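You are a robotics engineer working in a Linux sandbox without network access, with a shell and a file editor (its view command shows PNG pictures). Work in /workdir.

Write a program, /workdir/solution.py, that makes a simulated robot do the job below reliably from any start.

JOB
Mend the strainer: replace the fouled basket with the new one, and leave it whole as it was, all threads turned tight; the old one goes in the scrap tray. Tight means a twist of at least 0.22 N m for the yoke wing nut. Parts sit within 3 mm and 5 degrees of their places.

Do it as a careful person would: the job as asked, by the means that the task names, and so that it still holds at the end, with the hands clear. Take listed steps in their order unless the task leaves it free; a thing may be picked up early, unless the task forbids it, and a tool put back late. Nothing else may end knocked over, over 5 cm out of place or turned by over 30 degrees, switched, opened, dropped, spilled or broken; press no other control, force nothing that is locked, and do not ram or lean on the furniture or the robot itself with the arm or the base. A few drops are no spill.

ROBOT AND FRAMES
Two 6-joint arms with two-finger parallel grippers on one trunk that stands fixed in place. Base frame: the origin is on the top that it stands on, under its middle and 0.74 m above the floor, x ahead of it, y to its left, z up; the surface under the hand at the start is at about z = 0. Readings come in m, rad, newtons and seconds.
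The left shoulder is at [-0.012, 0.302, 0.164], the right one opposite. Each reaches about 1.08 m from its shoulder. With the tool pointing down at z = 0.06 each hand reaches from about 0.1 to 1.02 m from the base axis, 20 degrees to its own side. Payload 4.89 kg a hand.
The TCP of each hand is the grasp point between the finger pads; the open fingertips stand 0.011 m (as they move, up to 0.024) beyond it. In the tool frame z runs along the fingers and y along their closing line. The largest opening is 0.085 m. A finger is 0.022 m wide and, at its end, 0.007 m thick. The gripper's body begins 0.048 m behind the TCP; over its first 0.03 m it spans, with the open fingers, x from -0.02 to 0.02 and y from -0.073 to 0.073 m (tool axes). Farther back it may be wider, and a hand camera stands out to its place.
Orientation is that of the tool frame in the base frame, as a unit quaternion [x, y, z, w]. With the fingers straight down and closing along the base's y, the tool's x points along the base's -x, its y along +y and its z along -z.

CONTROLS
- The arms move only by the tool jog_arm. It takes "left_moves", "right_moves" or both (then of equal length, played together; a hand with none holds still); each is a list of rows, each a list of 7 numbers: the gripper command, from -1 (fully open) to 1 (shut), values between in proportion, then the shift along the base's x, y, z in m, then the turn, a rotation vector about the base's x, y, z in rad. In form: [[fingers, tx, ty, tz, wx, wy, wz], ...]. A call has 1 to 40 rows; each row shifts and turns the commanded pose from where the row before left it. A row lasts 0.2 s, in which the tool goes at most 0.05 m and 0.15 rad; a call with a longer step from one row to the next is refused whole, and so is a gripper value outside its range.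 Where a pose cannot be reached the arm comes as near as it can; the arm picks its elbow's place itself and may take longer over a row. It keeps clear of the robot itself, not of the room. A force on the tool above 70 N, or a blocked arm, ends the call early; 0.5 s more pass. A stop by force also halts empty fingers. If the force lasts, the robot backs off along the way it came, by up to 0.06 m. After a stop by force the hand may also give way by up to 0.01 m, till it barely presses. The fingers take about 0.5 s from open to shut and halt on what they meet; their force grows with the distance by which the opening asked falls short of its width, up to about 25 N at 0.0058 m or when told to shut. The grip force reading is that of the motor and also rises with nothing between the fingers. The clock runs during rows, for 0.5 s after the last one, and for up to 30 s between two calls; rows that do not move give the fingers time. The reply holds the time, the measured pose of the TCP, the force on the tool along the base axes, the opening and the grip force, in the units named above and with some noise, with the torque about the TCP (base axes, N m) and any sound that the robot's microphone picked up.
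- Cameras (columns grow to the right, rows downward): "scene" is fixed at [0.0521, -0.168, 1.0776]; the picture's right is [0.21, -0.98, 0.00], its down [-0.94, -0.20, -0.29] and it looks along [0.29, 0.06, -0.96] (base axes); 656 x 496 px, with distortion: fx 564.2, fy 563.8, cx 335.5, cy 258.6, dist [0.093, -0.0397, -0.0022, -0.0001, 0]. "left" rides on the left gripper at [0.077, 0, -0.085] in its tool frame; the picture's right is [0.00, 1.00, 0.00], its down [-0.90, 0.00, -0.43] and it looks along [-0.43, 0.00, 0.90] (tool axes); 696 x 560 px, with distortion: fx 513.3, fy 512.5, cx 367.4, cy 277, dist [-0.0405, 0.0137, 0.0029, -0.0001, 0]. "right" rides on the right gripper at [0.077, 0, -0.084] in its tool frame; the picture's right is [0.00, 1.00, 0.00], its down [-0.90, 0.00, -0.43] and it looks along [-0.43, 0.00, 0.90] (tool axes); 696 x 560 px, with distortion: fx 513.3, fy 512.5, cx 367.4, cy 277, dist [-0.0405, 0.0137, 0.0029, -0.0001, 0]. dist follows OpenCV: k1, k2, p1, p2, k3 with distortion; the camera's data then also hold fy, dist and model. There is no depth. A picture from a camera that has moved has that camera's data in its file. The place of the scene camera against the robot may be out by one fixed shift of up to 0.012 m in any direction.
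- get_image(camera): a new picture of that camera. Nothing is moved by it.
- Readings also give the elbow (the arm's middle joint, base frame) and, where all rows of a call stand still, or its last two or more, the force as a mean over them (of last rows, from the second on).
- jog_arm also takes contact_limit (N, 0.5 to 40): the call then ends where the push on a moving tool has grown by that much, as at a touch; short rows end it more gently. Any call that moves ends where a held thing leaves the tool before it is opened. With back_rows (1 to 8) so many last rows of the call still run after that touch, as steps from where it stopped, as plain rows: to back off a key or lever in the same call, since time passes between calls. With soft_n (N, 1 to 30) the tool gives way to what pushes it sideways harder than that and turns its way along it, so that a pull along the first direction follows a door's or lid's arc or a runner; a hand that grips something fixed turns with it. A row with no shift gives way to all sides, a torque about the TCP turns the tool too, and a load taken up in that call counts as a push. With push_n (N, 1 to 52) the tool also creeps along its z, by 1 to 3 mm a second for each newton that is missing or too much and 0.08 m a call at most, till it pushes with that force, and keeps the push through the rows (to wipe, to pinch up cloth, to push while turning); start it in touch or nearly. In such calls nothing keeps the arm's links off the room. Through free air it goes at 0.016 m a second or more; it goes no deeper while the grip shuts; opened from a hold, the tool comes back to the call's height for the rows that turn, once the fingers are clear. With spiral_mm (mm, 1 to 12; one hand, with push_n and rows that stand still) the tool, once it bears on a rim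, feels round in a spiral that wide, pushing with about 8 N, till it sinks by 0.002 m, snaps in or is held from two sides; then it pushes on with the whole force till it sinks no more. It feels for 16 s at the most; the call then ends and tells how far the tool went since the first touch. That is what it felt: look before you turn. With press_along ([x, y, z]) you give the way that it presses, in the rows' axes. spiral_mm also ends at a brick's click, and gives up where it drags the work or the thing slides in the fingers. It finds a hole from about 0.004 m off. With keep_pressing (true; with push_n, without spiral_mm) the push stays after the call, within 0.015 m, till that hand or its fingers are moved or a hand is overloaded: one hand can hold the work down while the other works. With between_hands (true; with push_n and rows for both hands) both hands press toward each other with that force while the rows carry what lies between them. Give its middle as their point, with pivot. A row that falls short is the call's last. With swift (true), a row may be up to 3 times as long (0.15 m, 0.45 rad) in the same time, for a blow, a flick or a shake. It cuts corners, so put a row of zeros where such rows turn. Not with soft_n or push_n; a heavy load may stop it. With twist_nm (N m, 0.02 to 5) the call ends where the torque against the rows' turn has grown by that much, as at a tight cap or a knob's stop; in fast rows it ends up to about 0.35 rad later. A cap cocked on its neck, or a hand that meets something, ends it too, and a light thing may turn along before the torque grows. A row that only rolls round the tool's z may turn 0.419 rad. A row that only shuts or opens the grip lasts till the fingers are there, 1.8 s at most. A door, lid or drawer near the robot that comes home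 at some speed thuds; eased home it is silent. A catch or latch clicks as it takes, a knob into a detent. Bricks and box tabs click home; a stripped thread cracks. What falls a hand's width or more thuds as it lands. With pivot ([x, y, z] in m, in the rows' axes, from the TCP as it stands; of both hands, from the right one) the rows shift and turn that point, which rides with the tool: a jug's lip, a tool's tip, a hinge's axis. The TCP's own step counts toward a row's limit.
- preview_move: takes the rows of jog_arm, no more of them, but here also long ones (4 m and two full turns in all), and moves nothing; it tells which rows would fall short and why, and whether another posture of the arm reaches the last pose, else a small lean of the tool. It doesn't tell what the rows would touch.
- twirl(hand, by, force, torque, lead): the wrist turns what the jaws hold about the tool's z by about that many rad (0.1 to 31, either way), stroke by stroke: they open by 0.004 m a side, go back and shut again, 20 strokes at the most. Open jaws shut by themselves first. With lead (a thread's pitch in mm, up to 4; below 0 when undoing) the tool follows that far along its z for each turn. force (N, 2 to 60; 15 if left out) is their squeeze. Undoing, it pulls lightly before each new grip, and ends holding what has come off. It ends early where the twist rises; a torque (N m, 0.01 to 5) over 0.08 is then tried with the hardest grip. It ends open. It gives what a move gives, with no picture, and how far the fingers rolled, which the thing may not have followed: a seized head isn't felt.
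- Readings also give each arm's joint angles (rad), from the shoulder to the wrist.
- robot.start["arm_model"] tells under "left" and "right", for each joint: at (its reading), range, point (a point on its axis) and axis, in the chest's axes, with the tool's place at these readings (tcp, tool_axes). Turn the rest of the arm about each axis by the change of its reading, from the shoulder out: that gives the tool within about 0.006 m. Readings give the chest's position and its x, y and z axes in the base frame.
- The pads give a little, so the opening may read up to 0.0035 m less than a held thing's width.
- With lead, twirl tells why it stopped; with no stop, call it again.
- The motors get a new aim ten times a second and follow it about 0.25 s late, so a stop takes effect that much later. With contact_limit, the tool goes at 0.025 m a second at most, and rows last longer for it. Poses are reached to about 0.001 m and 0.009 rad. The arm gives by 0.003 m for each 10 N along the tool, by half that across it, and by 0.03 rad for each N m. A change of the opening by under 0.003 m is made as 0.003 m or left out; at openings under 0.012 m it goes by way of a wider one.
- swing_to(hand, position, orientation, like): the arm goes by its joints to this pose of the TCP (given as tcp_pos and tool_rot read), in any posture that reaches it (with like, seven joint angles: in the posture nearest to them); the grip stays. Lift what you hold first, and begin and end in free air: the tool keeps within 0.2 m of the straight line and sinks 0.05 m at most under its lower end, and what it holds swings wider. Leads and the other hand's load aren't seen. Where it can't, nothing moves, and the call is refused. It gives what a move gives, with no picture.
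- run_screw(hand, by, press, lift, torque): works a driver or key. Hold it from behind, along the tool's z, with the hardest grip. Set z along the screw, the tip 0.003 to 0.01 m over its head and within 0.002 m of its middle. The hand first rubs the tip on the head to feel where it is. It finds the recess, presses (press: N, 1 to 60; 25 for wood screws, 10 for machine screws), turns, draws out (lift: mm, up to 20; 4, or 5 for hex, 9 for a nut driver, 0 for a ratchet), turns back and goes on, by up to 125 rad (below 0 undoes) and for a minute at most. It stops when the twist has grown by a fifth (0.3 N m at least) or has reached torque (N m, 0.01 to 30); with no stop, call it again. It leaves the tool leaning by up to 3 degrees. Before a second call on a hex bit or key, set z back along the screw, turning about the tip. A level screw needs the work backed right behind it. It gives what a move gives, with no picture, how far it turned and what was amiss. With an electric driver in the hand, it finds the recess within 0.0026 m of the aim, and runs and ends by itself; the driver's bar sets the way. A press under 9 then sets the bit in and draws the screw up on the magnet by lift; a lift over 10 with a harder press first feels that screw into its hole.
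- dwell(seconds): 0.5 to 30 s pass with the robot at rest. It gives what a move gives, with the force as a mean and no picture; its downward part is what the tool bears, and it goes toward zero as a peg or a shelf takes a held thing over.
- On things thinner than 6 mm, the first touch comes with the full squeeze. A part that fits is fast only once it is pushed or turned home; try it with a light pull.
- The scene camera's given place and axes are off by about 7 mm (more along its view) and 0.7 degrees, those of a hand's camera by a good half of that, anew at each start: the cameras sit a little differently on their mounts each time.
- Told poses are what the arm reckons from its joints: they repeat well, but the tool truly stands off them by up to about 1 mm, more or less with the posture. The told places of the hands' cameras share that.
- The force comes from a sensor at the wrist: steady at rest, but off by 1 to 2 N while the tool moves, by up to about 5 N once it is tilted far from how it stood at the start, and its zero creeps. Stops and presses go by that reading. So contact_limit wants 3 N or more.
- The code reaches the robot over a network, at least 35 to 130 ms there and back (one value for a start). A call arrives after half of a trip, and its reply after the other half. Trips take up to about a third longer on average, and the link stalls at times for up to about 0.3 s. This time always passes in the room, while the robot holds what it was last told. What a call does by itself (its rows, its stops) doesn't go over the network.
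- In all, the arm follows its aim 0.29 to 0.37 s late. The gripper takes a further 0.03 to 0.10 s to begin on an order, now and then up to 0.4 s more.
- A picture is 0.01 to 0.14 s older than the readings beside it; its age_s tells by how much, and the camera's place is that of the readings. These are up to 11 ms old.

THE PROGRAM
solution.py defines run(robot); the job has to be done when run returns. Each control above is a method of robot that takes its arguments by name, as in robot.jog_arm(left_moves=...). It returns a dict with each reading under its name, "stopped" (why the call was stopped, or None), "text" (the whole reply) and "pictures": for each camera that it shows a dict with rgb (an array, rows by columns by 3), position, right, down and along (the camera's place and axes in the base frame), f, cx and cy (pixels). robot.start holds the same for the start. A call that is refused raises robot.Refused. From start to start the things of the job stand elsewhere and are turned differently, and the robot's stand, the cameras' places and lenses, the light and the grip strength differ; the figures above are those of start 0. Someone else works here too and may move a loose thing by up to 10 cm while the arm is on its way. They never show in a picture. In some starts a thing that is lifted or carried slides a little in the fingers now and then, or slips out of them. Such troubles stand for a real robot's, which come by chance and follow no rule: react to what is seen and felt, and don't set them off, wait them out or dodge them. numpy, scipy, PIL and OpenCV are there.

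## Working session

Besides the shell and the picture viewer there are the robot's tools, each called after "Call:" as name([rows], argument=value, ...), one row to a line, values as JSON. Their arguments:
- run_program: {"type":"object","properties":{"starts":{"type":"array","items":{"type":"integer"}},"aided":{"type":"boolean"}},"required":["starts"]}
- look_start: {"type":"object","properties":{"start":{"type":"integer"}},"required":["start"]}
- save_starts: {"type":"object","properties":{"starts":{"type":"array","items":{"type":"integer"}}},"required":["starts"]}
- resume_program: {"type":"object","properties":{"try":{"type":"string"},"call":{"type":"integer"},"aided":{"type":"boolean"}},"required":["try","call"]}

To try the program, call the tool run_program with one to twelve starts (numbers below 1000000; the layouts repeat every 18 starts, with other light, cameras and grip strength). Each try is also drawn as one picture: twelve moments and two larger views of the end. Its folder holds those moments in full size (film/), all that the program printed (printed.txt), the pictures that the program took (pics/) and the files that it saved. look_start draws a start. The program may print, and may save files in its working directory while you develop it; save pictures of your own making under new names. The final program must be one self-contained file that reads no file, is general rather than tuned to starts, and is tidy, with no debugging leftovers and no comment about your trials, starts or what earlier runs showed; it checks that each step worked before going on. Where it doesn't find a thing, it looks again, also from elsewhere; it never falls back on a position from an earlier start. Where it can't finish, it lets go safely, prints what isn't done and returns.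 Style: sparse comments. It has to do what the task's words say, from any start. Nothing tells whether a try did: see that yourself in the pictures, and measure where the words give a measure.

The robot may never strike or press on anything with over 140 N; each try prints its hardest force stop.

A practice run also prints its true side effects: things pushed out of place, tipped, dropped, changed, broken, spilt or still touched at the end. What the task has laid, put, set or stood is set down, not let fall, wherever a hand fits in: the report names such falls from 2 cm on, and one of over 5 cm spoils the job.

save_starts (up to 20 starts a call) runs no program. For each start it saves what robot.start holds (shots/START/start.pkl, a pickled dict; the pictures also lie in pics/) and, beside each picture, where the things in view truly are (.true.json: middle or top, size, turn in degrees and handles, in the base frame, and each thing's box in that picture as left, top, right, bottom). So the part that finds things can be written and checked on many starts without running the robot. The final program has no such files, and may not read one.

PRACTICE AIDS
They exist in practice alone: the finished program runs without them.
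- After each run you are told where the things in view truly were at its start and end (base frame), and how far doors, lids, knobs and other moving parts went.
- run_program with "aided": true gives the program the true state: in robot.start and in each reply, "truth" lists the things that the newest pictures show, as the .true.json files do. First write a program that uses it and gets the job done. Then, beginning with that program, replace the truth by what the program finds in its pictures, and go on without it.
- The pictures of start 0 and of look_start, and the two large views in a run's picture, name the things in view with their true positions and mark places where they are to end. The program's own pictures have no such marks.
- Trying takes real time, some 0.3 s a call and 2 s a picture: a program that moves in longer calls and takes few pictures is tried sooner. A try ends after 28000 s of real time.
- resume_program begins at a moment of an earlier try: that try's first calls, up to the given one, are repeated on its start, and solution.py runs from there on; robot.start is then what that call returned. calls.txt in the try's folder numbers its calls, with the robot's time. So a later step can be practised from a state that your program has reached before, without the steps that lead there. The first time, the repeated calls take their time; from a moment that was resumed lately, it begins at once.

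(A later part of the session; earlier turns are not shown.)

```bash
cd /workdir && ls -la . dev runs pics | head -150 && cat dev/base.py && cat solution.py
```

```text
.:
total 32
drwxr-xr-x  7 agent agent 4096 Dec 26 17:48 .
drwxr-xr-x 22 root  root  4096 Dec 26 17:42 ..
drwxr-xr-x  2 agent agent 4096 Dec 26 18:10 dev
drwxr-xr-x  2 agent agent 4096 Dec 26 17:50 pics
drwxr-xr-x 21 agent agent 4096 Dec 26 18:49 runs
drwxr-xr-x 20 agent agent 4096 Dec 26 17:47 shots
-rw-r--r--  1 agent agent 3799 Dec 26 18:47 solution.py
drwxr-xr-x  3 agent agent 4096 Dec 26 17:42 start0

dev:
total 24
drwxr-xr-x 2 agent agent 4096 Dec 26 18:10 .
drwxr-xr-x 7 agent agent 4096 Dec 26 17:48 ..
-rw-r--r-- 1 agent agent 3053 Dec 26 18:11 base.py
-rw-r--r-- 1 agent agent  499 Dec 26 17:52 crop.py
-rw-r--r-- 1 agent agent  421 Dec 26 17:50 mont.py
-rw-r--r-- 1 agent agent  560 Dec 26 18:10 pk.py

pics:
total 9360
drwxr-xr-x 2 agent agent    4096 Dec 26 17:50 .
drwxr-xr-x 7 agent agent    4096 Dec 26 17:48 ..
-rw-r--r-- 1 agent agent  822906 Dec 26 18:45 a.png
-rw-r--r-- 1 agent agent 1097291 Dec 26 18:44 b.png
-rw-r--r-- 1 agent agent 2510410 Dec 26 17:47 m0.png
-rw-r--r-- 1 agent agent 2572113 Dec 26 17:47 m1.png
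-rw-r--r-- 1 agent agent 2572235 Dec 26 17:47 m2.png

runs:
total 84
drwxr-xr-x 21 agent agent 4096 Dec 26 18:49 .
drwxr-xr-x  7 agent agent 4096 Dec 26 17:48 ..
drwxr-xr-x  4 agent agent 4096 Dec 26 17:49 002_start0
drwxr-xr-x  4 agent agent 4096 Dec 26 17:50 003_start0
drwxr-xr-x  4 agent agent 4096 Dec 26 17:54 004_start0
drwxr-xr-x  4 agent agent 4096 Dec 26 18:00 005_start0
drwxr-xr-x  4 agent agent 4096 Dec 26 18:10 006_start0
drwxr-xr-x  4 agent agent 4096 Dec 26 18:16 007_start0
drwxr-xr-x  4 agent agent 4096 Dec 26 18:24 008_start0
drwxr-xr-x  4 agent agent 4096 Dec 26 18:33 009_start0
drwxr-xr-x  4 agent agent 4096 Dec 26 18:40 010_start0
drwxr-xr-x  4 agent agent 4096 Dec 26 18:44 011_start10
drwxr-xr-x  4 agent agent 4096 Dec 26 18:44 011_start2
drwxr-xr-x  4 agent agent 4096 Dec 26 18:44 011_start3
drwxr-xr-x  4 agent agent 4096 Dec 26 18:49 012_start19
drwxr-xr-x  4 agent agent 4096 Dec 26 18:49 012_start22
drwxr-xr-x  4 agent agent 4096 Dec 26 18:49 012_start23
drwxr-xr-x  4 agent agent 4096 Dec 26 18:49 012_start24
drwxr-xr-x  4 agent agent 4096 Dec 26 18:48 012_start25
drwxr-xr-x  4 agent agent 4096 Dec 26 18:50 012_start26
drwxr-xr-x  4 agent agent 4096 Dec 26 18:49 012_start27
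import numpy as np, cv2, json
from scipy.spatial.transform import Rotation as Rot

def down(yaw):
    return Rot.from_euler('z', yaw) * Rot.from_quat([0, 1, 0, 0])
def G(w): return float(np.clip(1 - 2 * w / 0.085, -1, 1))

class Arm:
    def __init__(s, robot, hand, g=-1.0):
        s.r = robot; s.h = hand; s.last = robot.start; s.g = g
        s.p = s.pos(); s.R = s.rot()
    def pos(s): return np.array(s.last[s.h + '_tcp_pos'])
    def rot(s): return Rot.from_quat(s.last[s.h + '_tool_rot'])
    def show(s, tag=''):
        l = s.last; h = s.h
        print(tag, 't', l['clock'], 'p', l[h+'_tcp_pos'], 'e', np.round((s.pos()-s.p)*1000,1), np.round((s.rot()*s.R.inv()).as_rotvec(), 3), 'F', l.get(h+'_mean force', l[h+'_contact_force']), 'M', l[h+'_moment'], 'w', l[h+'_width'], 'j6', l[h+'_joint angles'][6], [x[:110] for x in l['text'].split('\n') if not x.startswith(('left','right','chest','clock'))] or '')
    def jog(s, rows, **k):
        s.last = s.r.jog_arm(**{s.h + '_moves': [[float(x) for x in r] for r in rows]}, **k)
        s.g = rows[-1][0]
        for r in rows:
            s.p = s.p + r[1:4]; s.R = Rot.from_rotvec(r[4:7]) * s.R
        if s.last['stopped']:
            s.p = s.pos(); s.R = s.rot()
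        return s.last
    def rows(s, p=None, R=None, g=None, step=0.045, astep=0.14, fr=None):
        g = s.g if g is None else g
        p0, R0 = fr or (s.p, s.R)
        d = np.zeros(3) if p is None else np.array(p) - p0
        w = np.zeros(3) if R is None else (R * R0.inv()).as_rotvec()
        n = max(1, int(np.ceil(max(np.linalg.norm(d) / step, np.linalg.norm(w) / astep))))
        return [[g, *(d / n), *(w / n)]] * n
    def move(s, p=None, R=None, g=None, step=0.045, astep=0.14, still=0, sync=True, **k):
        if sync: s.p = s.pos(); s.R = s.rot()
        rows = s.rows(p, R, g, step, astep)
        rows = rows + [[rows[0][0],0,0,0,0,0,0]] * still
        for i in range(0, len(rows), 40):
            if s.jog(rows[i:i+40], **k)['stopped']: break
        return s.last
    def roll(s, a):
        n = int(np.ceil(abs(a)/0.41)); return s.jog([[s.g,0,0,0,0,0,a/n]]*n)
    def grip(s, width):
        return s.jog([[G(width), 0, 0, 0, 0, 0, 0]])
    def pic(s, tag='', cam=None):
        cam = cam or s.h
        s.img = s.r.get_image(camera=cam)
        s.n = getattr(s, 'n', 0) + 1
        p = s.img['pictures'][cam]
        import pickle
        pickle.dump(dict(pic=p, pos=s.pos(), quat=s.rot().as_quat(), width=s.last[s.h+'_width'], truth=s.img.get('truth')), open(f'v{s.n:02d}_{tag}.pkl','wb'))
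        return p
    def tr(s, *names):
        print('   truth', [(t['name'], t.get('centre'), t['yaw'], t.get('tilt'), t.get('foot_top_z')) for t in s.img['truth'] if any(n in t['name'] for n in names)])
    def lookat(s, target, dist, yaw, pitch):
        R = Rot.from_euler('z', yaw) * Rot.from_euler('y', -(pitch - np.arctan2(0.43, 0.9))) * down(0)
        al = R.apply([-0.43, 0, 0.9]); al /= np.linalg.norm(al)
        p = np.array(target) - al * dist - R.apply([0.077, 0, -0.084])
        return p, R
import numpy as np, cv2, json
from scipy.spatial.transform import Rotation as Rot

def down(yaw):
    return Rot.from_euler('z', yaw) * Rot.from_quat([0, 1, 0, 0])
def G(w): return float(np.clip(1 - 2 * w / 0.085, -1, 1))

class Arm:
    def __init__(s, robot, hand, g=-1.0):
        s.r = robot; s.h = hand; s.last = robot.start; s.g = g
        s.p = s.pos(); s.R = s.rot()
    def pos(s): return np.array(s.last[s.h + '_tcp_pos'])
    def rot(s): return Rot.from_quat(s.last[s.h + '_tool_rot'])
    def show(s, tag=''):
        l = s.last; h = s.h
        print(tag, 't', l['clock'], 'p', l[h+'_tcp_pos'], 'e', np.round((s.pos()-s.p)*1000,1), np.round((s.rot()*s.R.inv()).as_rotvec(), 3), 'F', l.get(h+'_mean force', l[h+'_contact_force']), 'M', l[h+'_moment'], 'w', l[h+'_width'], 'j6', l[h+'_joint angles'][6], [x[:110] for x in l['text'].split('\n') if not x.startswith(('left','right','chest','clock'))] or '')
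    def jog(s, rows, **k):
        s.last = s.r.jog_arm(**{s.h + '_moves': [[float(x) for x in r] for r in rows]}, **k)
        s.g = rows[-1][0]
        for r in rows:
            s.p = s.p + r[1:4]; s.R = Rot.from_rotvec(r[4:7]) * s.R
        if s.last['stopped']:
            s.p = s.pos(); s.R = s.rot()
        return s.last
    def rows(s, p=None, R=None, g=None, step=0.045, astep=0.14, fr=None):
        g = s.g if g is None else g
        p0, R0 = fr or (s.p, s.R)
        d = np.zeros(3) if p is None else np.array(p) - p0
        w = np.zeros(3) if R is None else (R * R0.inv()).as_rotvec()
        n = max(1, int(np.ceil(max(np.linalg.norm(d) / step, np.linalg.norm(w) / astep))))
        return [[g, *(d / n), *(w / n)]] * n
    def move(s, p=None, R=None, g=None, step=0.045, astep=0.14, still=0, sync=True, **k):
        if sync: s.p = s.pos(); s.R = s.rot()
        rows = s.rows(p, R, g, step, astep)
        rows = rows + [[rows[0][0],0,0,0,0,0,0]] * still
        for i in range(0, len(rows), 40):
            if s.jog(rows[i:i+40], **k)['stopped']: break
        return s.last
    def roll(s, a):
        n = int(np.ceil(abs(a)/0.41)); return s.jog([[s.g,0,0,0,0,0,a/n]]*n)
    def grip(s, width):
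        return s.jog([[G(width), 0, 0, 0, 0, 0, 0]])
    def pic(s, tag='', cam=None):
        cam = cam or s.h
        s.img = s.r.get_image(camera=cam)
        s.n = getattr(s, 'n', 0) + 1
        p = s.img['pictures'][cam]
        import pickle
        pickle.dump(dict(pic=p, pos=s.pos(), quat=s.rot().as_quat(), width=s.last[s.h+'_width'], truth=s.img.get('truth')), open(f'v{s.n:02d}_{tag}.pkl','wb'))
        return p
    def tr(s, *names):
        print('   truth', [(t['name'], t.get('centre'), t['yaw'], t.get('tilt'), t.get('foot_top_z')) for t in s.img['truth'] if any(n in t['name'] for n in names)])
    def lookat(s, target, dist, yaw, pitch):
        R = Rot.from_euler('z', yaw) * Rot.from_euler('y', -(pitch - np.arctan2(0.43, 0.9))) * down(0)
        al = R.apply([-0.43, 0, 0.9]); al /= np.linalg.norm(al)
        p = np.array(target) - al * dist - R.apply([0.077, 0, -0.084])
        return p, R

def run(robot):
    a = Arm(robot, 'right'); b = Arm(robot, 'left')
    b.move([0.28, 0.45, 0.34]); a.last = b.last
    a.move([min(a.p[0], 0.4), a.p[1], 0.34])
    T = {}
    for tgt in ([0.28, -0.30, 0], [0.28, 0.05, 0]):
        a.move(*a.lookat(tgt, 0.45, 0, 0)); a.pic('survey')
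        if a.last['stopped']: a.show()
        T.update({t['name']: t for t in a.img['truth']})
    pot = T['strainer pot']; c = np.array(pot['centre'][:2]); y = np.radians(pot['yaw'] + 90)
    for dy, z in ((np.pi/2, 0.30), (0, 0.24), (-np.pi/2, 0.27)):
        a.move([*c, z], down(y + dy), astep=0.145); a.pic('pot')
        if a.last['stopped']: a.show()
    T.update({t['name']: t for t in a.img['truth']})
    print(T.get('new basket', {}).get('centre'))
```

```bash
cd /workdir && cat dev/pk.py dev/crop.py dev/mont.py; for d in runs/006_start0 runs/007_start0 runs/008_start0 runs/009_start0 runs/010_start0 runs/012_start19; do echo $d; ls $d | tr '\n' ' '; echo; done; ls runs/003_start0/pics; python3 -c "
import pickle
d=pickle.load(open('runs/012_start19/v03_pot.pkl','rb'))
for t in d['truth']: print(t)
print({k:(v if k!='rgb' else v.shape) for k,v in d['pic'].items()})
print(d['pos'],d['quat'])
"
```

```text
import sys,pickle
from PIL import Image, ImageDraw
out=sys.argv[1]; cols=int(sys.argv[2]); sc=float(sys.argv[3]); fs=sys.argv[4:]
ims=[Image.fromarray(pickle.load(open(f,'rb'))['pic']['rgb']) for f in fs]
w=int(max(i.width for i in ims)*sc); h=int(max(i.height for i in ims)*sc)
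m=Image.new('RGB',(w*min(cols,len(ims)),h*((len(ims)+cols-1)//cols)))
for k,i in enumerate(ims):
    i=i.resize((int(i.width*sc),int(i.height*sc)),Image.LANCZOS); ImageDraw.Draw(i).text((3,3),fs[k].split('/')[-1],fill=(0,255,0))
    m.paste(i,((k%cols)*w,(k//cols)*h))
m.save(out)
import sys
from PIL import Image
# crop.py out cols scale size file:x:y ...
out=sys.argv[1]; cols=int(sys.argv[2]); sc=float(sys.argv[3]); w,h=map(int,sys.argv[4].split('x')); it=sys.argv[5:]
W,H=int(w*sc),int(h*sc)
m=Image.new('RGB',(W*min(cols,len(it)),H*((len(it)+cols-1)//cols)))
for k,s in enumerate(it):
    f,x,y=s.split(':'); x=int(x);y=int(y)
    m.paste(Image.open(f).convert('RGB').crop((x-w//2,y-h//2,x-w//2+w,y-h//2+h)).resize((W,H),Image.BICUBIC),((k%cols)*W,(k//cols)*H))
m.save(out)
import sys
from PIL import Image
out=sys.argv[1]; cols=int(sys.argv[2]); sc=float(sys.argv[3]); fs=sys.argv[4:]
ims=[Image.open(f).convert('RGB') for f in fs]
w=int(max(i.width for i in ims)*sc); h=int(max(i.height for i in ims)*sc)
m=Image.new('RGB',(w*cols,h*((len(ims)+cols-1)//cols)))
for k,i in enumerate(ims): m.paste(i.resize((int(i.width*sc),int(i.height*sc)),Image.LANCZOS),((k%cols)*w,(k//cols)*h))
m.save(out)
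runs/006_start0
calls.txt film film.png pics printed.txt solution.py v01_nutheld.pkl v02_nutlow.pkl v03_nutset.pkl v04_nuttable.pkl v05_nut2.pkl v06_s3.pkl v07_nut2held.pkl v08_yoke.pkl v09_yoke.pkl v10_yoke.pkl 
runs/007_start0
calls.txt film film.png pics printed.txt solution.py v01_nut2held.pkl v02_yoke.pkl v03_yoke.pkl v04_yokegrip.pkl v05_yokeheld.pkl v06_yoketable.pkl v07_lid.pkl v08_lidgrip.pkl v09_lidheld.pkl v10_lidtable.pkl v11_open.pkl v12_open.pkl v13_open.pkl v14_open.pkl 
runs/008_start0
calls.txt film film.png pics printed.txt solution.py v01_oldpre.pkl v02_oldgrip.pkl v03_oldheld.pkl v04_oldtray.pkl v05_newpre.pkl v06_newgrip.pkl v07_newheld.pkl v08_newover.pkl v09_newin.pkl v10_lidover.pkl v11_lidon.pkl v12_yokeover.pkl v13_yokeon.pkl v14_nutover.pkl v51_lidside.pkl 
runs/009_start0
calls.txt film film.png pics printed.txt solution.py v01_yokeover.pkl v02_yokeon.pkl v03_nutpre.pkl v04_nutgrip.pkl v05_nutover.pkl v06_nuton.pkl v07_s.pkl v08_s.pkl v09_s.pkl v10_tight.pkl v11_tight.pkl 
runs/010_start0
calls.txt film film.png pics printed.txt solution.py v01_a.pkl v02_hub.pkl v03_r.pkl v04_r.pkl v05_r.pkl v06_r.pkl v07_r.pkl v08_r.pkl v09_r.pkl v10_r.pkl v11_r.pkl v12_tight.pkl v13_a.pkl 
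runs/012_start19
calls.txt film film.png pics printed.txt solution.py v01_survey.pkl v02_survey.pkl v03_pot.pkl v04_pot.pkl v05_pot.pkl 
000_left.json
000_left.png
000_right.json
000_right.png
000_scene.json
000_scene.png
006_right.json
006_right.png
011_right.json
011_right.png
015_right.json
015_right.png
020_right.json
020_right.png
025_right.json
025_right.png
030_right.json
030_right.png
034_right.json
034_right.png
{'name': 'strainer pot', 'centre': [0.263, -0.135, 0.094], 'size': [0.2, 0.13, 0.188], 'yaw': -54.0, 'tilt': 0, 'foot_top_z': [0.0, 0.188]}
{'name': 'new basket', 'centre': [0.257, -0.354, 0.061], 'size': [0.058, 0.058, 0.121], 'yaw': 154.0, 'tilt': 0, 'foot_top_z': [0.0, 0.121]}
{'name': 'strainer lid', 'centre': [0.263, -0.135, 0.139], 'size': [0.088, 0.088, 0.04], 'yaw': -54.0, 'tilt': 0, 'foot_top_z': [0.119, 0.159]}
{'name': 'clamp yoke', 'centre': [0.263, -0.135, 0.165], 'size': [0.144, 0.022, 0.012], 'yaw': -54.0, 'tilt': 0, 'foot_top_z': [0.159, 0.171]}
{'name': 'yoke wing nut', 'centre': [0.229, -0.088, 0.183], 'size': [0.042, 0.018, 0.023], 'yaw': -54.0, 'tilt': 0, 'foot_top_z': [0.171, 0.194]}
{'name': 'yoke wing nut', 'centre': [0.298, -0.182, 0.183], 'size': [0.042, 0.018, 0.023], 'yaw': -54.0, 'tilt': 0, 'foot_top_z': [0.171, 0.194]}
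{'name': 'scrap tray', 'top': [0.215, 0.203, 0.004], 'size': [0.16, 0.14], 'yaw': -126.0}
{'name': 'leaflet', 'centre': [0.531, -0.145, 0.133], 'size': [0.42, 0.193, 0.265], 'yaw': -101.0, 'tilt': 0, 'foot_top_z': [0.0, 0.265]}
{'name': 'scrap tray', 'centre': [0.215, 0.203, 0.015], 'size': [0.17, 0.15, 0.03], 'yaw': -126.0, 'tilt': 0, 'foot_top_z': [0.0, 0.03]}
{'position': array([ 0.3082, -0.1969,  0.3856]), 'right': array([-0.8104, -0.5858,  0.0013]), 'down': array([-0.5277,  0.7311,  0.4325]), 'along': array([-0.2544,  0.3499, -0.9016]), 'f': 513.3, 'cx': 367.4, 'cy': 277.0, 'fy': 512.5, 'dist': array([-0.0405,  0.0137,  0.0029, -0.0001,  0.    ]), 'model': 'radial', 'age_s': 0.113, 'rgb': (560, 696, 3)}
[ 0.2634 -0.1348  0.3011] [ 0.89059487 -0.45479312 -0.00199909  0.        ]
```

Call:
run_program(starts=[29,30,31,32,33,34,35], aided=true)

```text
start 29: the program ran to its end; ended at 18 s after 12 calls; force stops 0; side effects: none; picture: runs/013_start29/film.png
truly, at the start (base frame, m): strainer pot middle [0.204, -0.165, 0.094], turned -107.0 degrees; new basket middle [0.366, -0.075, 0.061], turned 125.0 degrees; strainer lid middle [0.204, -0.165, 0.139], turned -107.0 degrees; clamp yoke middle [0.204, -0.165, 0.165], turned -107.0 degrees; yoke wing nut middle [0.221, -0.11, 0.183], turned -107.0 degrees; yoke wing nut middle [0.187, -0.221, 0.183], turned -107.0 degrees; scrap tray top [0.36, 0.139, 0.004], turned -93.0 degrees; leaflet middle [0.598, -0.156, 0.133], turned -92.0 degrees; scrap tray middle [0.36, 0.139, 0.015], turned -93.0 degrees
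truly, at the end (base frame, m): strainer pot middle [0.204, -0.165, 0.094], turned -107.0 degrees; new basket middle [0.366, -0.075, 0.061], turned 125.0 degrees; strainer lid middle [0.204, -0.165, 0.139], turned -107.0 degrees; clamp yoke middle [0.204, -0.165, 0.165], turned -107.0 degrees; yoke wing nut middle [0.221, -0.11, 0.183], turned -107.0 degrees; yoke wing nut middle [0.187, -0.221, 0.183], turned -107.0 degrees; scrap tray top [0.36, 0.139, 0.004], turned -93.0 degrees; leaflet middle [0.598, -0.156, 0.133], turned -92.0 degrees; scrap tray middle [0.36, 0.139, 0.015], turned -93.0 degrees
[0.366, -0.075, 0.061]

start 30: the program ran to its end; ended at 16 s after 12 calls; force stops 0; side effects: none; picture: runs/013_start30/film.png
truly, at the start (base frame, m): strainer pot middle [0.182, -0.187, 0.094], turned -158.0 degrees; new basket middle [0.295, -0.362, 0.061], turned 22.0 degrees; strainer lid middle [0.182, -0.186, 0.139], turned -158.0 degrees; clamp yoke middle [0.181, -0.188, 0.165], turned -158.0 degrees; yoke wing nut middle [0.235, -0.165, 0.183], turned -158.0 degrees; yoke wing nut middle [0.128, -0.209, 0.183], turned -158.0 degrees; leaflet middle [0.514, -0.064, 0.133], turned -91.0 degrees; scrap tray middle [0.299, 0.111, 0.015], turned -82.0 degrees
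truly, at the end (base frame, m): strainer pot middle [0.182, -0.187, 0.094], turned -158.0 degrees; new basket middle [0.295, -0.362, 0.061], turned 22.0 degrees; strainer lid middle [0.182, -0.186, 0.139], turned -158.0 degrees; clamp yoke middle [0.181, -0.188, 0.165], turned -158.0 degrees; yoke wing nut middle [0.235, -0.165, 0.183], turned -158.0 degrees; yoke wing nut middle [0.128, -0.209, 0.183], turned -158.0 degrees; leaflet middle [0.514, -0.064, 0.133], turned -91.0 degrees; scrap tray middle [0.299, 0.111, 0.015], turned -82.0 degrees
[0.295, -0.362, 0.061]

start 31: the program ran to its end; ended at 19 s after 12 calls; force stops 0; side effects: none; picture: runs/013_start31/film.png
truly, at the start (base frame, m): strainer pot middle [0.303, -0.094, 0.094], turned -55.0 degrees; new basket middle [0.396, -0.34, 0.061], turned 149.0 degrees; strainer lid middle [0.303, -0.094, 0.139], turned -55.0 degrees; clamp yoke middle [0.303, -0.094, 0.165], turned -55.0 degrees; yoke wing nut middle [0.27, -0.046, 0.183], turned -55.0 degrees; yoke wing nut middle [0.336, -0.141, 0.183], turned -55.0 degrees; scrap tray top [0.408, 0.132, 0.004], turned -91.0 degrees; acetone bottle middle [0.672, -0.65, 0.11], turned -110.0 degrees; leaflet middle [0.622, -0.075, 0.133], turned -88.0 degrees; scrap tray middle [0.408, 0.132, 0.015], turned -91.0 degrees
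truly, at the end (base frame, m): strainer pot middle [0.303, -0.094, 0.094], turned -55.0 degrees; new basket middle [0.396, -0.34, 0.061], turned 149.0 degrees; strainer lid middle [0.303, -0.094, 0.139], turned -55.0 degrees; clamp yoke middle [0.303, -0.094, 0.165], turned -55.0 degrees; yoke wing nut middle [0.27, -0.046, 0.183], turned -55.0 degrees; yoke wing nut middle [0.336, -0.141, 0.183], turned -55.0 degrees; scrap tray top [0.408, 0.132, 0.004], turned -91.0 degrees; scrap tray middle [0.408, 0.132, 0.015], turned -91.0 degrees; leaflet middle [0.622, -0.075, 0.133], turned -88.0 degrees
[0.396, -0.34, 0.061]

start 32: the program ran to its end; ended at 17 s after 12 calls; force stops 0; side effects: none; picture: runs/013_start32/film.png
truly, at the start (base frame, m): strainer pot middle [0.189, -0.042, 0.094], turned -117.0 degrees; new basket middle [0.271, -0.248, 0.061], turned -175.0 degrees; strainer lid middle [0.189, -0.042, 0.139], turned -117.0 degrees; clamp yoke middle [0.189, -0.042, 0.165], turned -117.0 degrees; yoke wing nut middle [0.215, 0.01, 0.183], turned -117.0 degrees; yoke wing nut middle [0.163, -0.094, 0.183], turned -117.0 degrees; scrap tray top [0.283, 0.22, 0.004], turned -130.0 degrees; leaflet middle [0.552, -0.003, 0.133], turned -97.0 degrees; scrap tray middle [0.283, 0.22, 0.015], turned -130.0 degrees
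truly, at the end (base frame, m): strainer pot middle [0.189, -0.042, 0.094], turned -117.0 degrees; new basket middle [0.271, -0.248, 0.061], turned -175.0 degrees; strainer lid middle [0.189, -0.042, 0.139], turned -117.0 degrees; clamp yoke middle [0.189, -0.042, 0.165], turned -117.0 degrees; yoke wing nut middle [0.215, 0.01, 0.183], turned -117.0 degrees; yoke wing nut middle [0.163, -0.094, 0.183], turned -117.0 degrees; scrap tray top [0.283, 0.22, 0.004], turned -130.0 degrees; scrap tray middle [0.283, 0.22, 0.015], turned -130.0 degrees; leaflet middle [0.552, -0.003, 0.133], turned -97.0 degrees
[0.271, -0.248, 0.061]

start 33: the program ran to its end; ended at 17 s after 12 calls; force stops 0; side effects: none; picture: runs/013_start33/film.png
truly, at the start (base frame, m): strainer pot middle [0.167, -0.08, 0.094], turned -96.0 degrees; new basket middle [0.274, -0.349, 0.061], turned 177.0 degrees; strainer lid middle [0.167, -0.08, 0.139], turned -96.0 degrees; clamp yoke middle [0.167, -0.08, 0.165], turned -96.0 degrees; yoke wing nut middle [0.172, -0.022, 0.183], turned -96.0 degrees; yoke wing nut middle [0.161, -0.138, 0.183], turned -96.0 degrees; leaflet middle [0.398, -0.066, 0.133], turned -88.0 degrees
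truly, at the end (base frame, m): strainer pot middle [0.167, -0.08, 0.094], turned -96.0 degrees; new basket middle [0.274, -0.349, 0.061], turned 177.0 degrees; strainer lid middle [0.167, -0.08, 0.139], turned -96.0 degrees; clamp yoke middle [0.167, -0.08, 0.165], turned -96.0 degrees; yoke wing nut middle [0.172, -0.022, 0.183], turned -96.0 degrees; yoke wing nut middle [0.161, -0.138, 0.183], turned -96.0 degrees; scrap tray top [0.111, 0.205, 0.004], turned -71.0 degrees; leaflet middle [0.398, -0.066, 0.133], turned -88.0 degrees; scrap tray middle [0.111, 0.205, 0.015], turned -71.0 degrees
[0.274, -0.349, 0.061]

start 34: the program ran to its end; ended at 16 s after 12 calls; force stops 0; side effects: none; picture: runs/013_start34/film.png
truly, at the start (base frame, m): strainer pot middle [0.291, -0.108, 0.094], turned -97.0 degrees; new basket middle [0.366, -0.333, 0.061], turned 144.0 degrees; strainer lid middle [0.291, -0.108, 0.139], turned -97.0 degrees; clamp yoke middle [0.291, -0.108, 0.165], turned -97.0 degrees; yoke wing nut middle [0.298, -0.05, 0.183], turned -97.0 degrees; yoke wing nut middle [0.285, -0.165, 0.183], turned -97.0 degrees; scrap tray top [0.276, 0.133, 0.004], turned -87.0 degrees; leaflet middle [0.587, -0.08, 0.133], turned -102.0 degrees; scrap tray middle [0.276, 0.133, 0.015], turned -87.0 degrees
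truly, at the end (base frame, m): strainer pot middle [0.291, -0.108, 0.094], turned -97.0 degrees; new basket middle [0.366, -0.333, 0.061], turned 144.0 degrees; strainer lid middle [0.291, -0.108, 0.139], turned -97.0 degrees; clamp yoke middle [0.291, -0.108, 0.165], turned -97.0 degrees; yoke wing nut middle [0.298, -0.05, 0.183], turned -97.0 degrees; yoke wing nut middle [0.285, -0.165, 0.183], turned -97.0 degrees; scrap tray top [0.276, 0.133, 0.004], turned -87.0 degrees; leaflet middle [0.587, -0.08, 0.133], turned -102.0 degrees; scrap tray middle [0.276, 0.133, 0.015], turned -87.0 degrees
[0.366, -0.333, 0.061]

start 35: the program ran to its end; ended at 18 s after 12 calls; force stops 0; side effects: none; picture: runs/013_start35/film.png
truly, at the start (base frame, m): strainer pot middle [0.31, -0.12, 0.094], turned -50.0 degrees; new basket middle [0.2, -0.307, 0.061], turned -161.0 degrees; strainer lid middle [0.31, -0.12, 0.139], turned -50.0 degrees; clamp yoke middle [0.31, -0.12, 0.165], turned -50.0 degrees; yoke wing nut middle [0.273, -0.075, 0.183], turned -50.0 degrees; yoke wing nut middle [0.347, -0.164, 0.183], turned -50.0 degrees; scrap tray top [0.368, 0.166, 0.004], turned -73.0 degrees; leaflet middle [0.607, -0.201, 0.133], turned -81.0 degrees; scrap tray middle [0.368, 0.166, 0.015], turned -73.0 degrees
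truly, at the end (base frame, m): strainer pot middle [0.31, -0.12, 0.094], turned -50.0 degrees; new basket middle [0.2, -0.307, 0.061], turned -161.0 degrees; strainer lid middle [0.31, -0.12, 0.139], turned -50.0 degrees; clamp yoke middle [0.31, -0.12, 0.165], turned -50.0 degrees; yoke wing nut middle [0.273, -0.075, 0.183], turned -50.0 degrees; yoke wing nut middle [0.347, -0.164, 0.183], turned -50.0 degrees; scrap tray top [0.368, 0.166, 0.004], turned -73.0 degrees; leaflet middle [0.607, -0.201, 0.133], turned -81.0 degrees; scrap tray middle [0.368, 0.166, 0.015], turned -73.0 degrees
[0.2, -0.307, 0.061]
```

```bash
cd /workdir && python3 dev/pk.py pics/a.png 5 0.5 runs/013_start29/v*.pkl runs/013_start30/v*.pkl runs/013_start32/v*.pkl runs/013_start33/v*.pkl; python3 dev/pk.py pics/b.png 3 0.9 runs/008_start0/v0[1-9]*.pkl
```

```text
(no output)
```

View /workdir/pics/a.png

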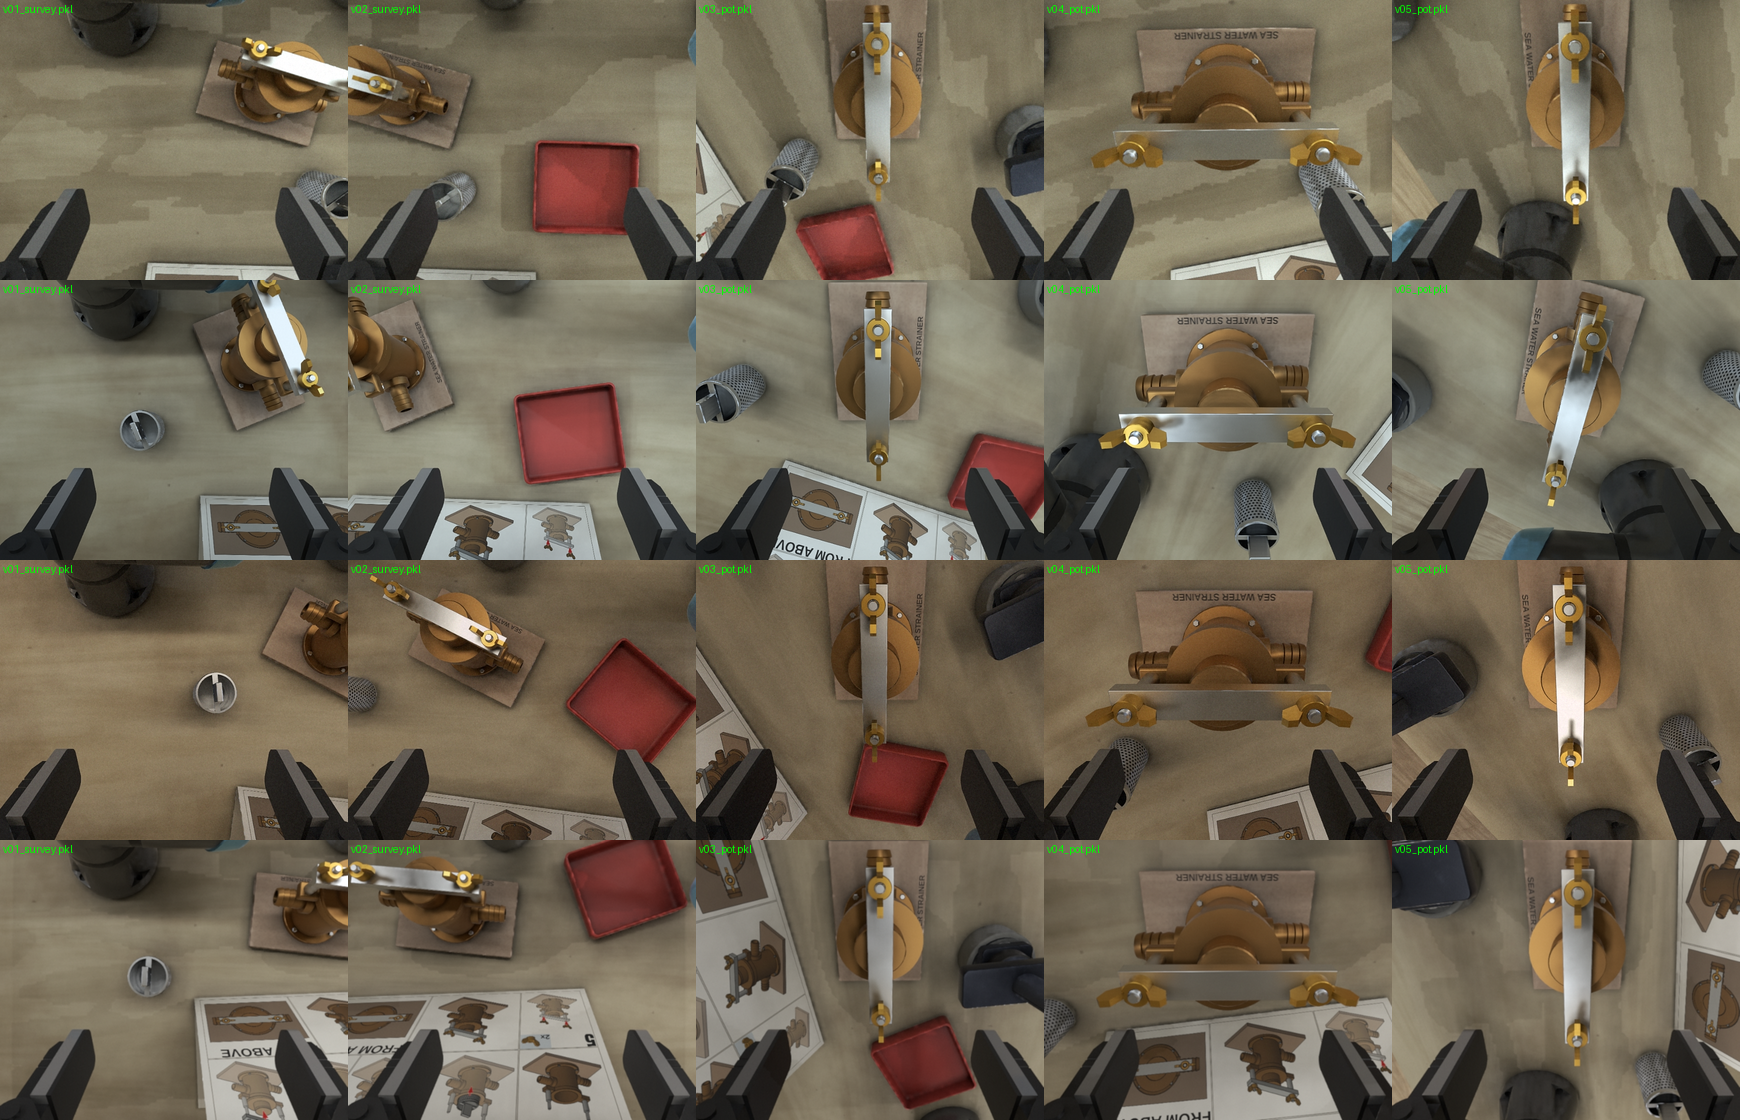

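View /workdir/pics/b.png

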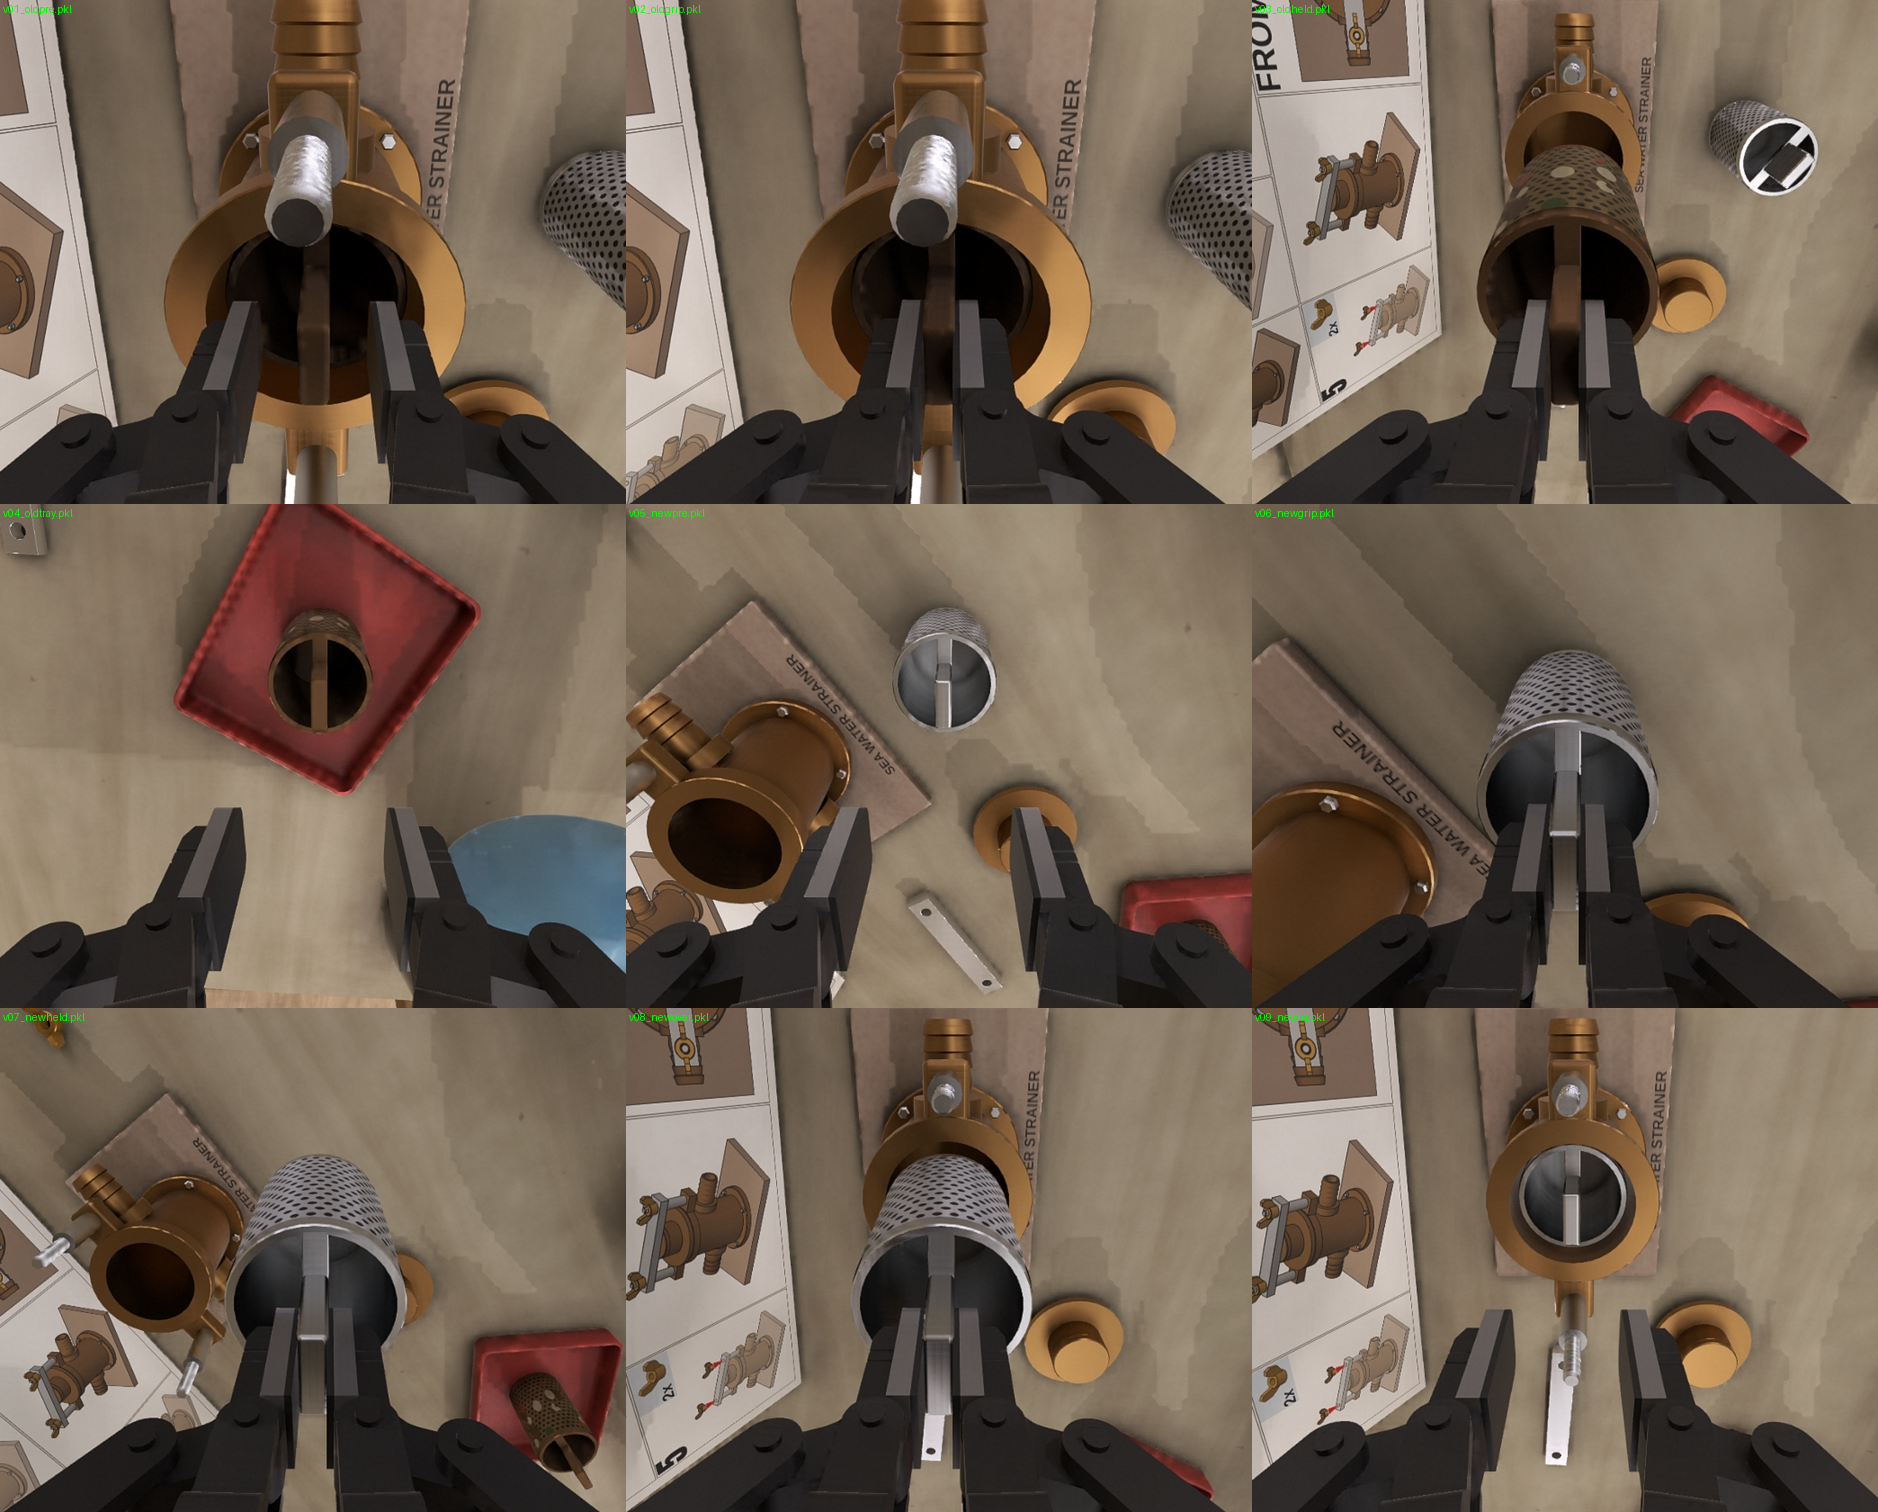

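```bash
cd /workdir && python3 dev/pk.py pics/a.png 3 0.9 runs/006_start0/v0[1-8]*.pkl runs/009_start0/v05*.pkl; python3 dev/pk.py pics/b.png 3 0.9 runs/007_start0/v0[3-9]*.pkl runs/007_start0/v1[01]*.pkl
```

```text
(no output)
```

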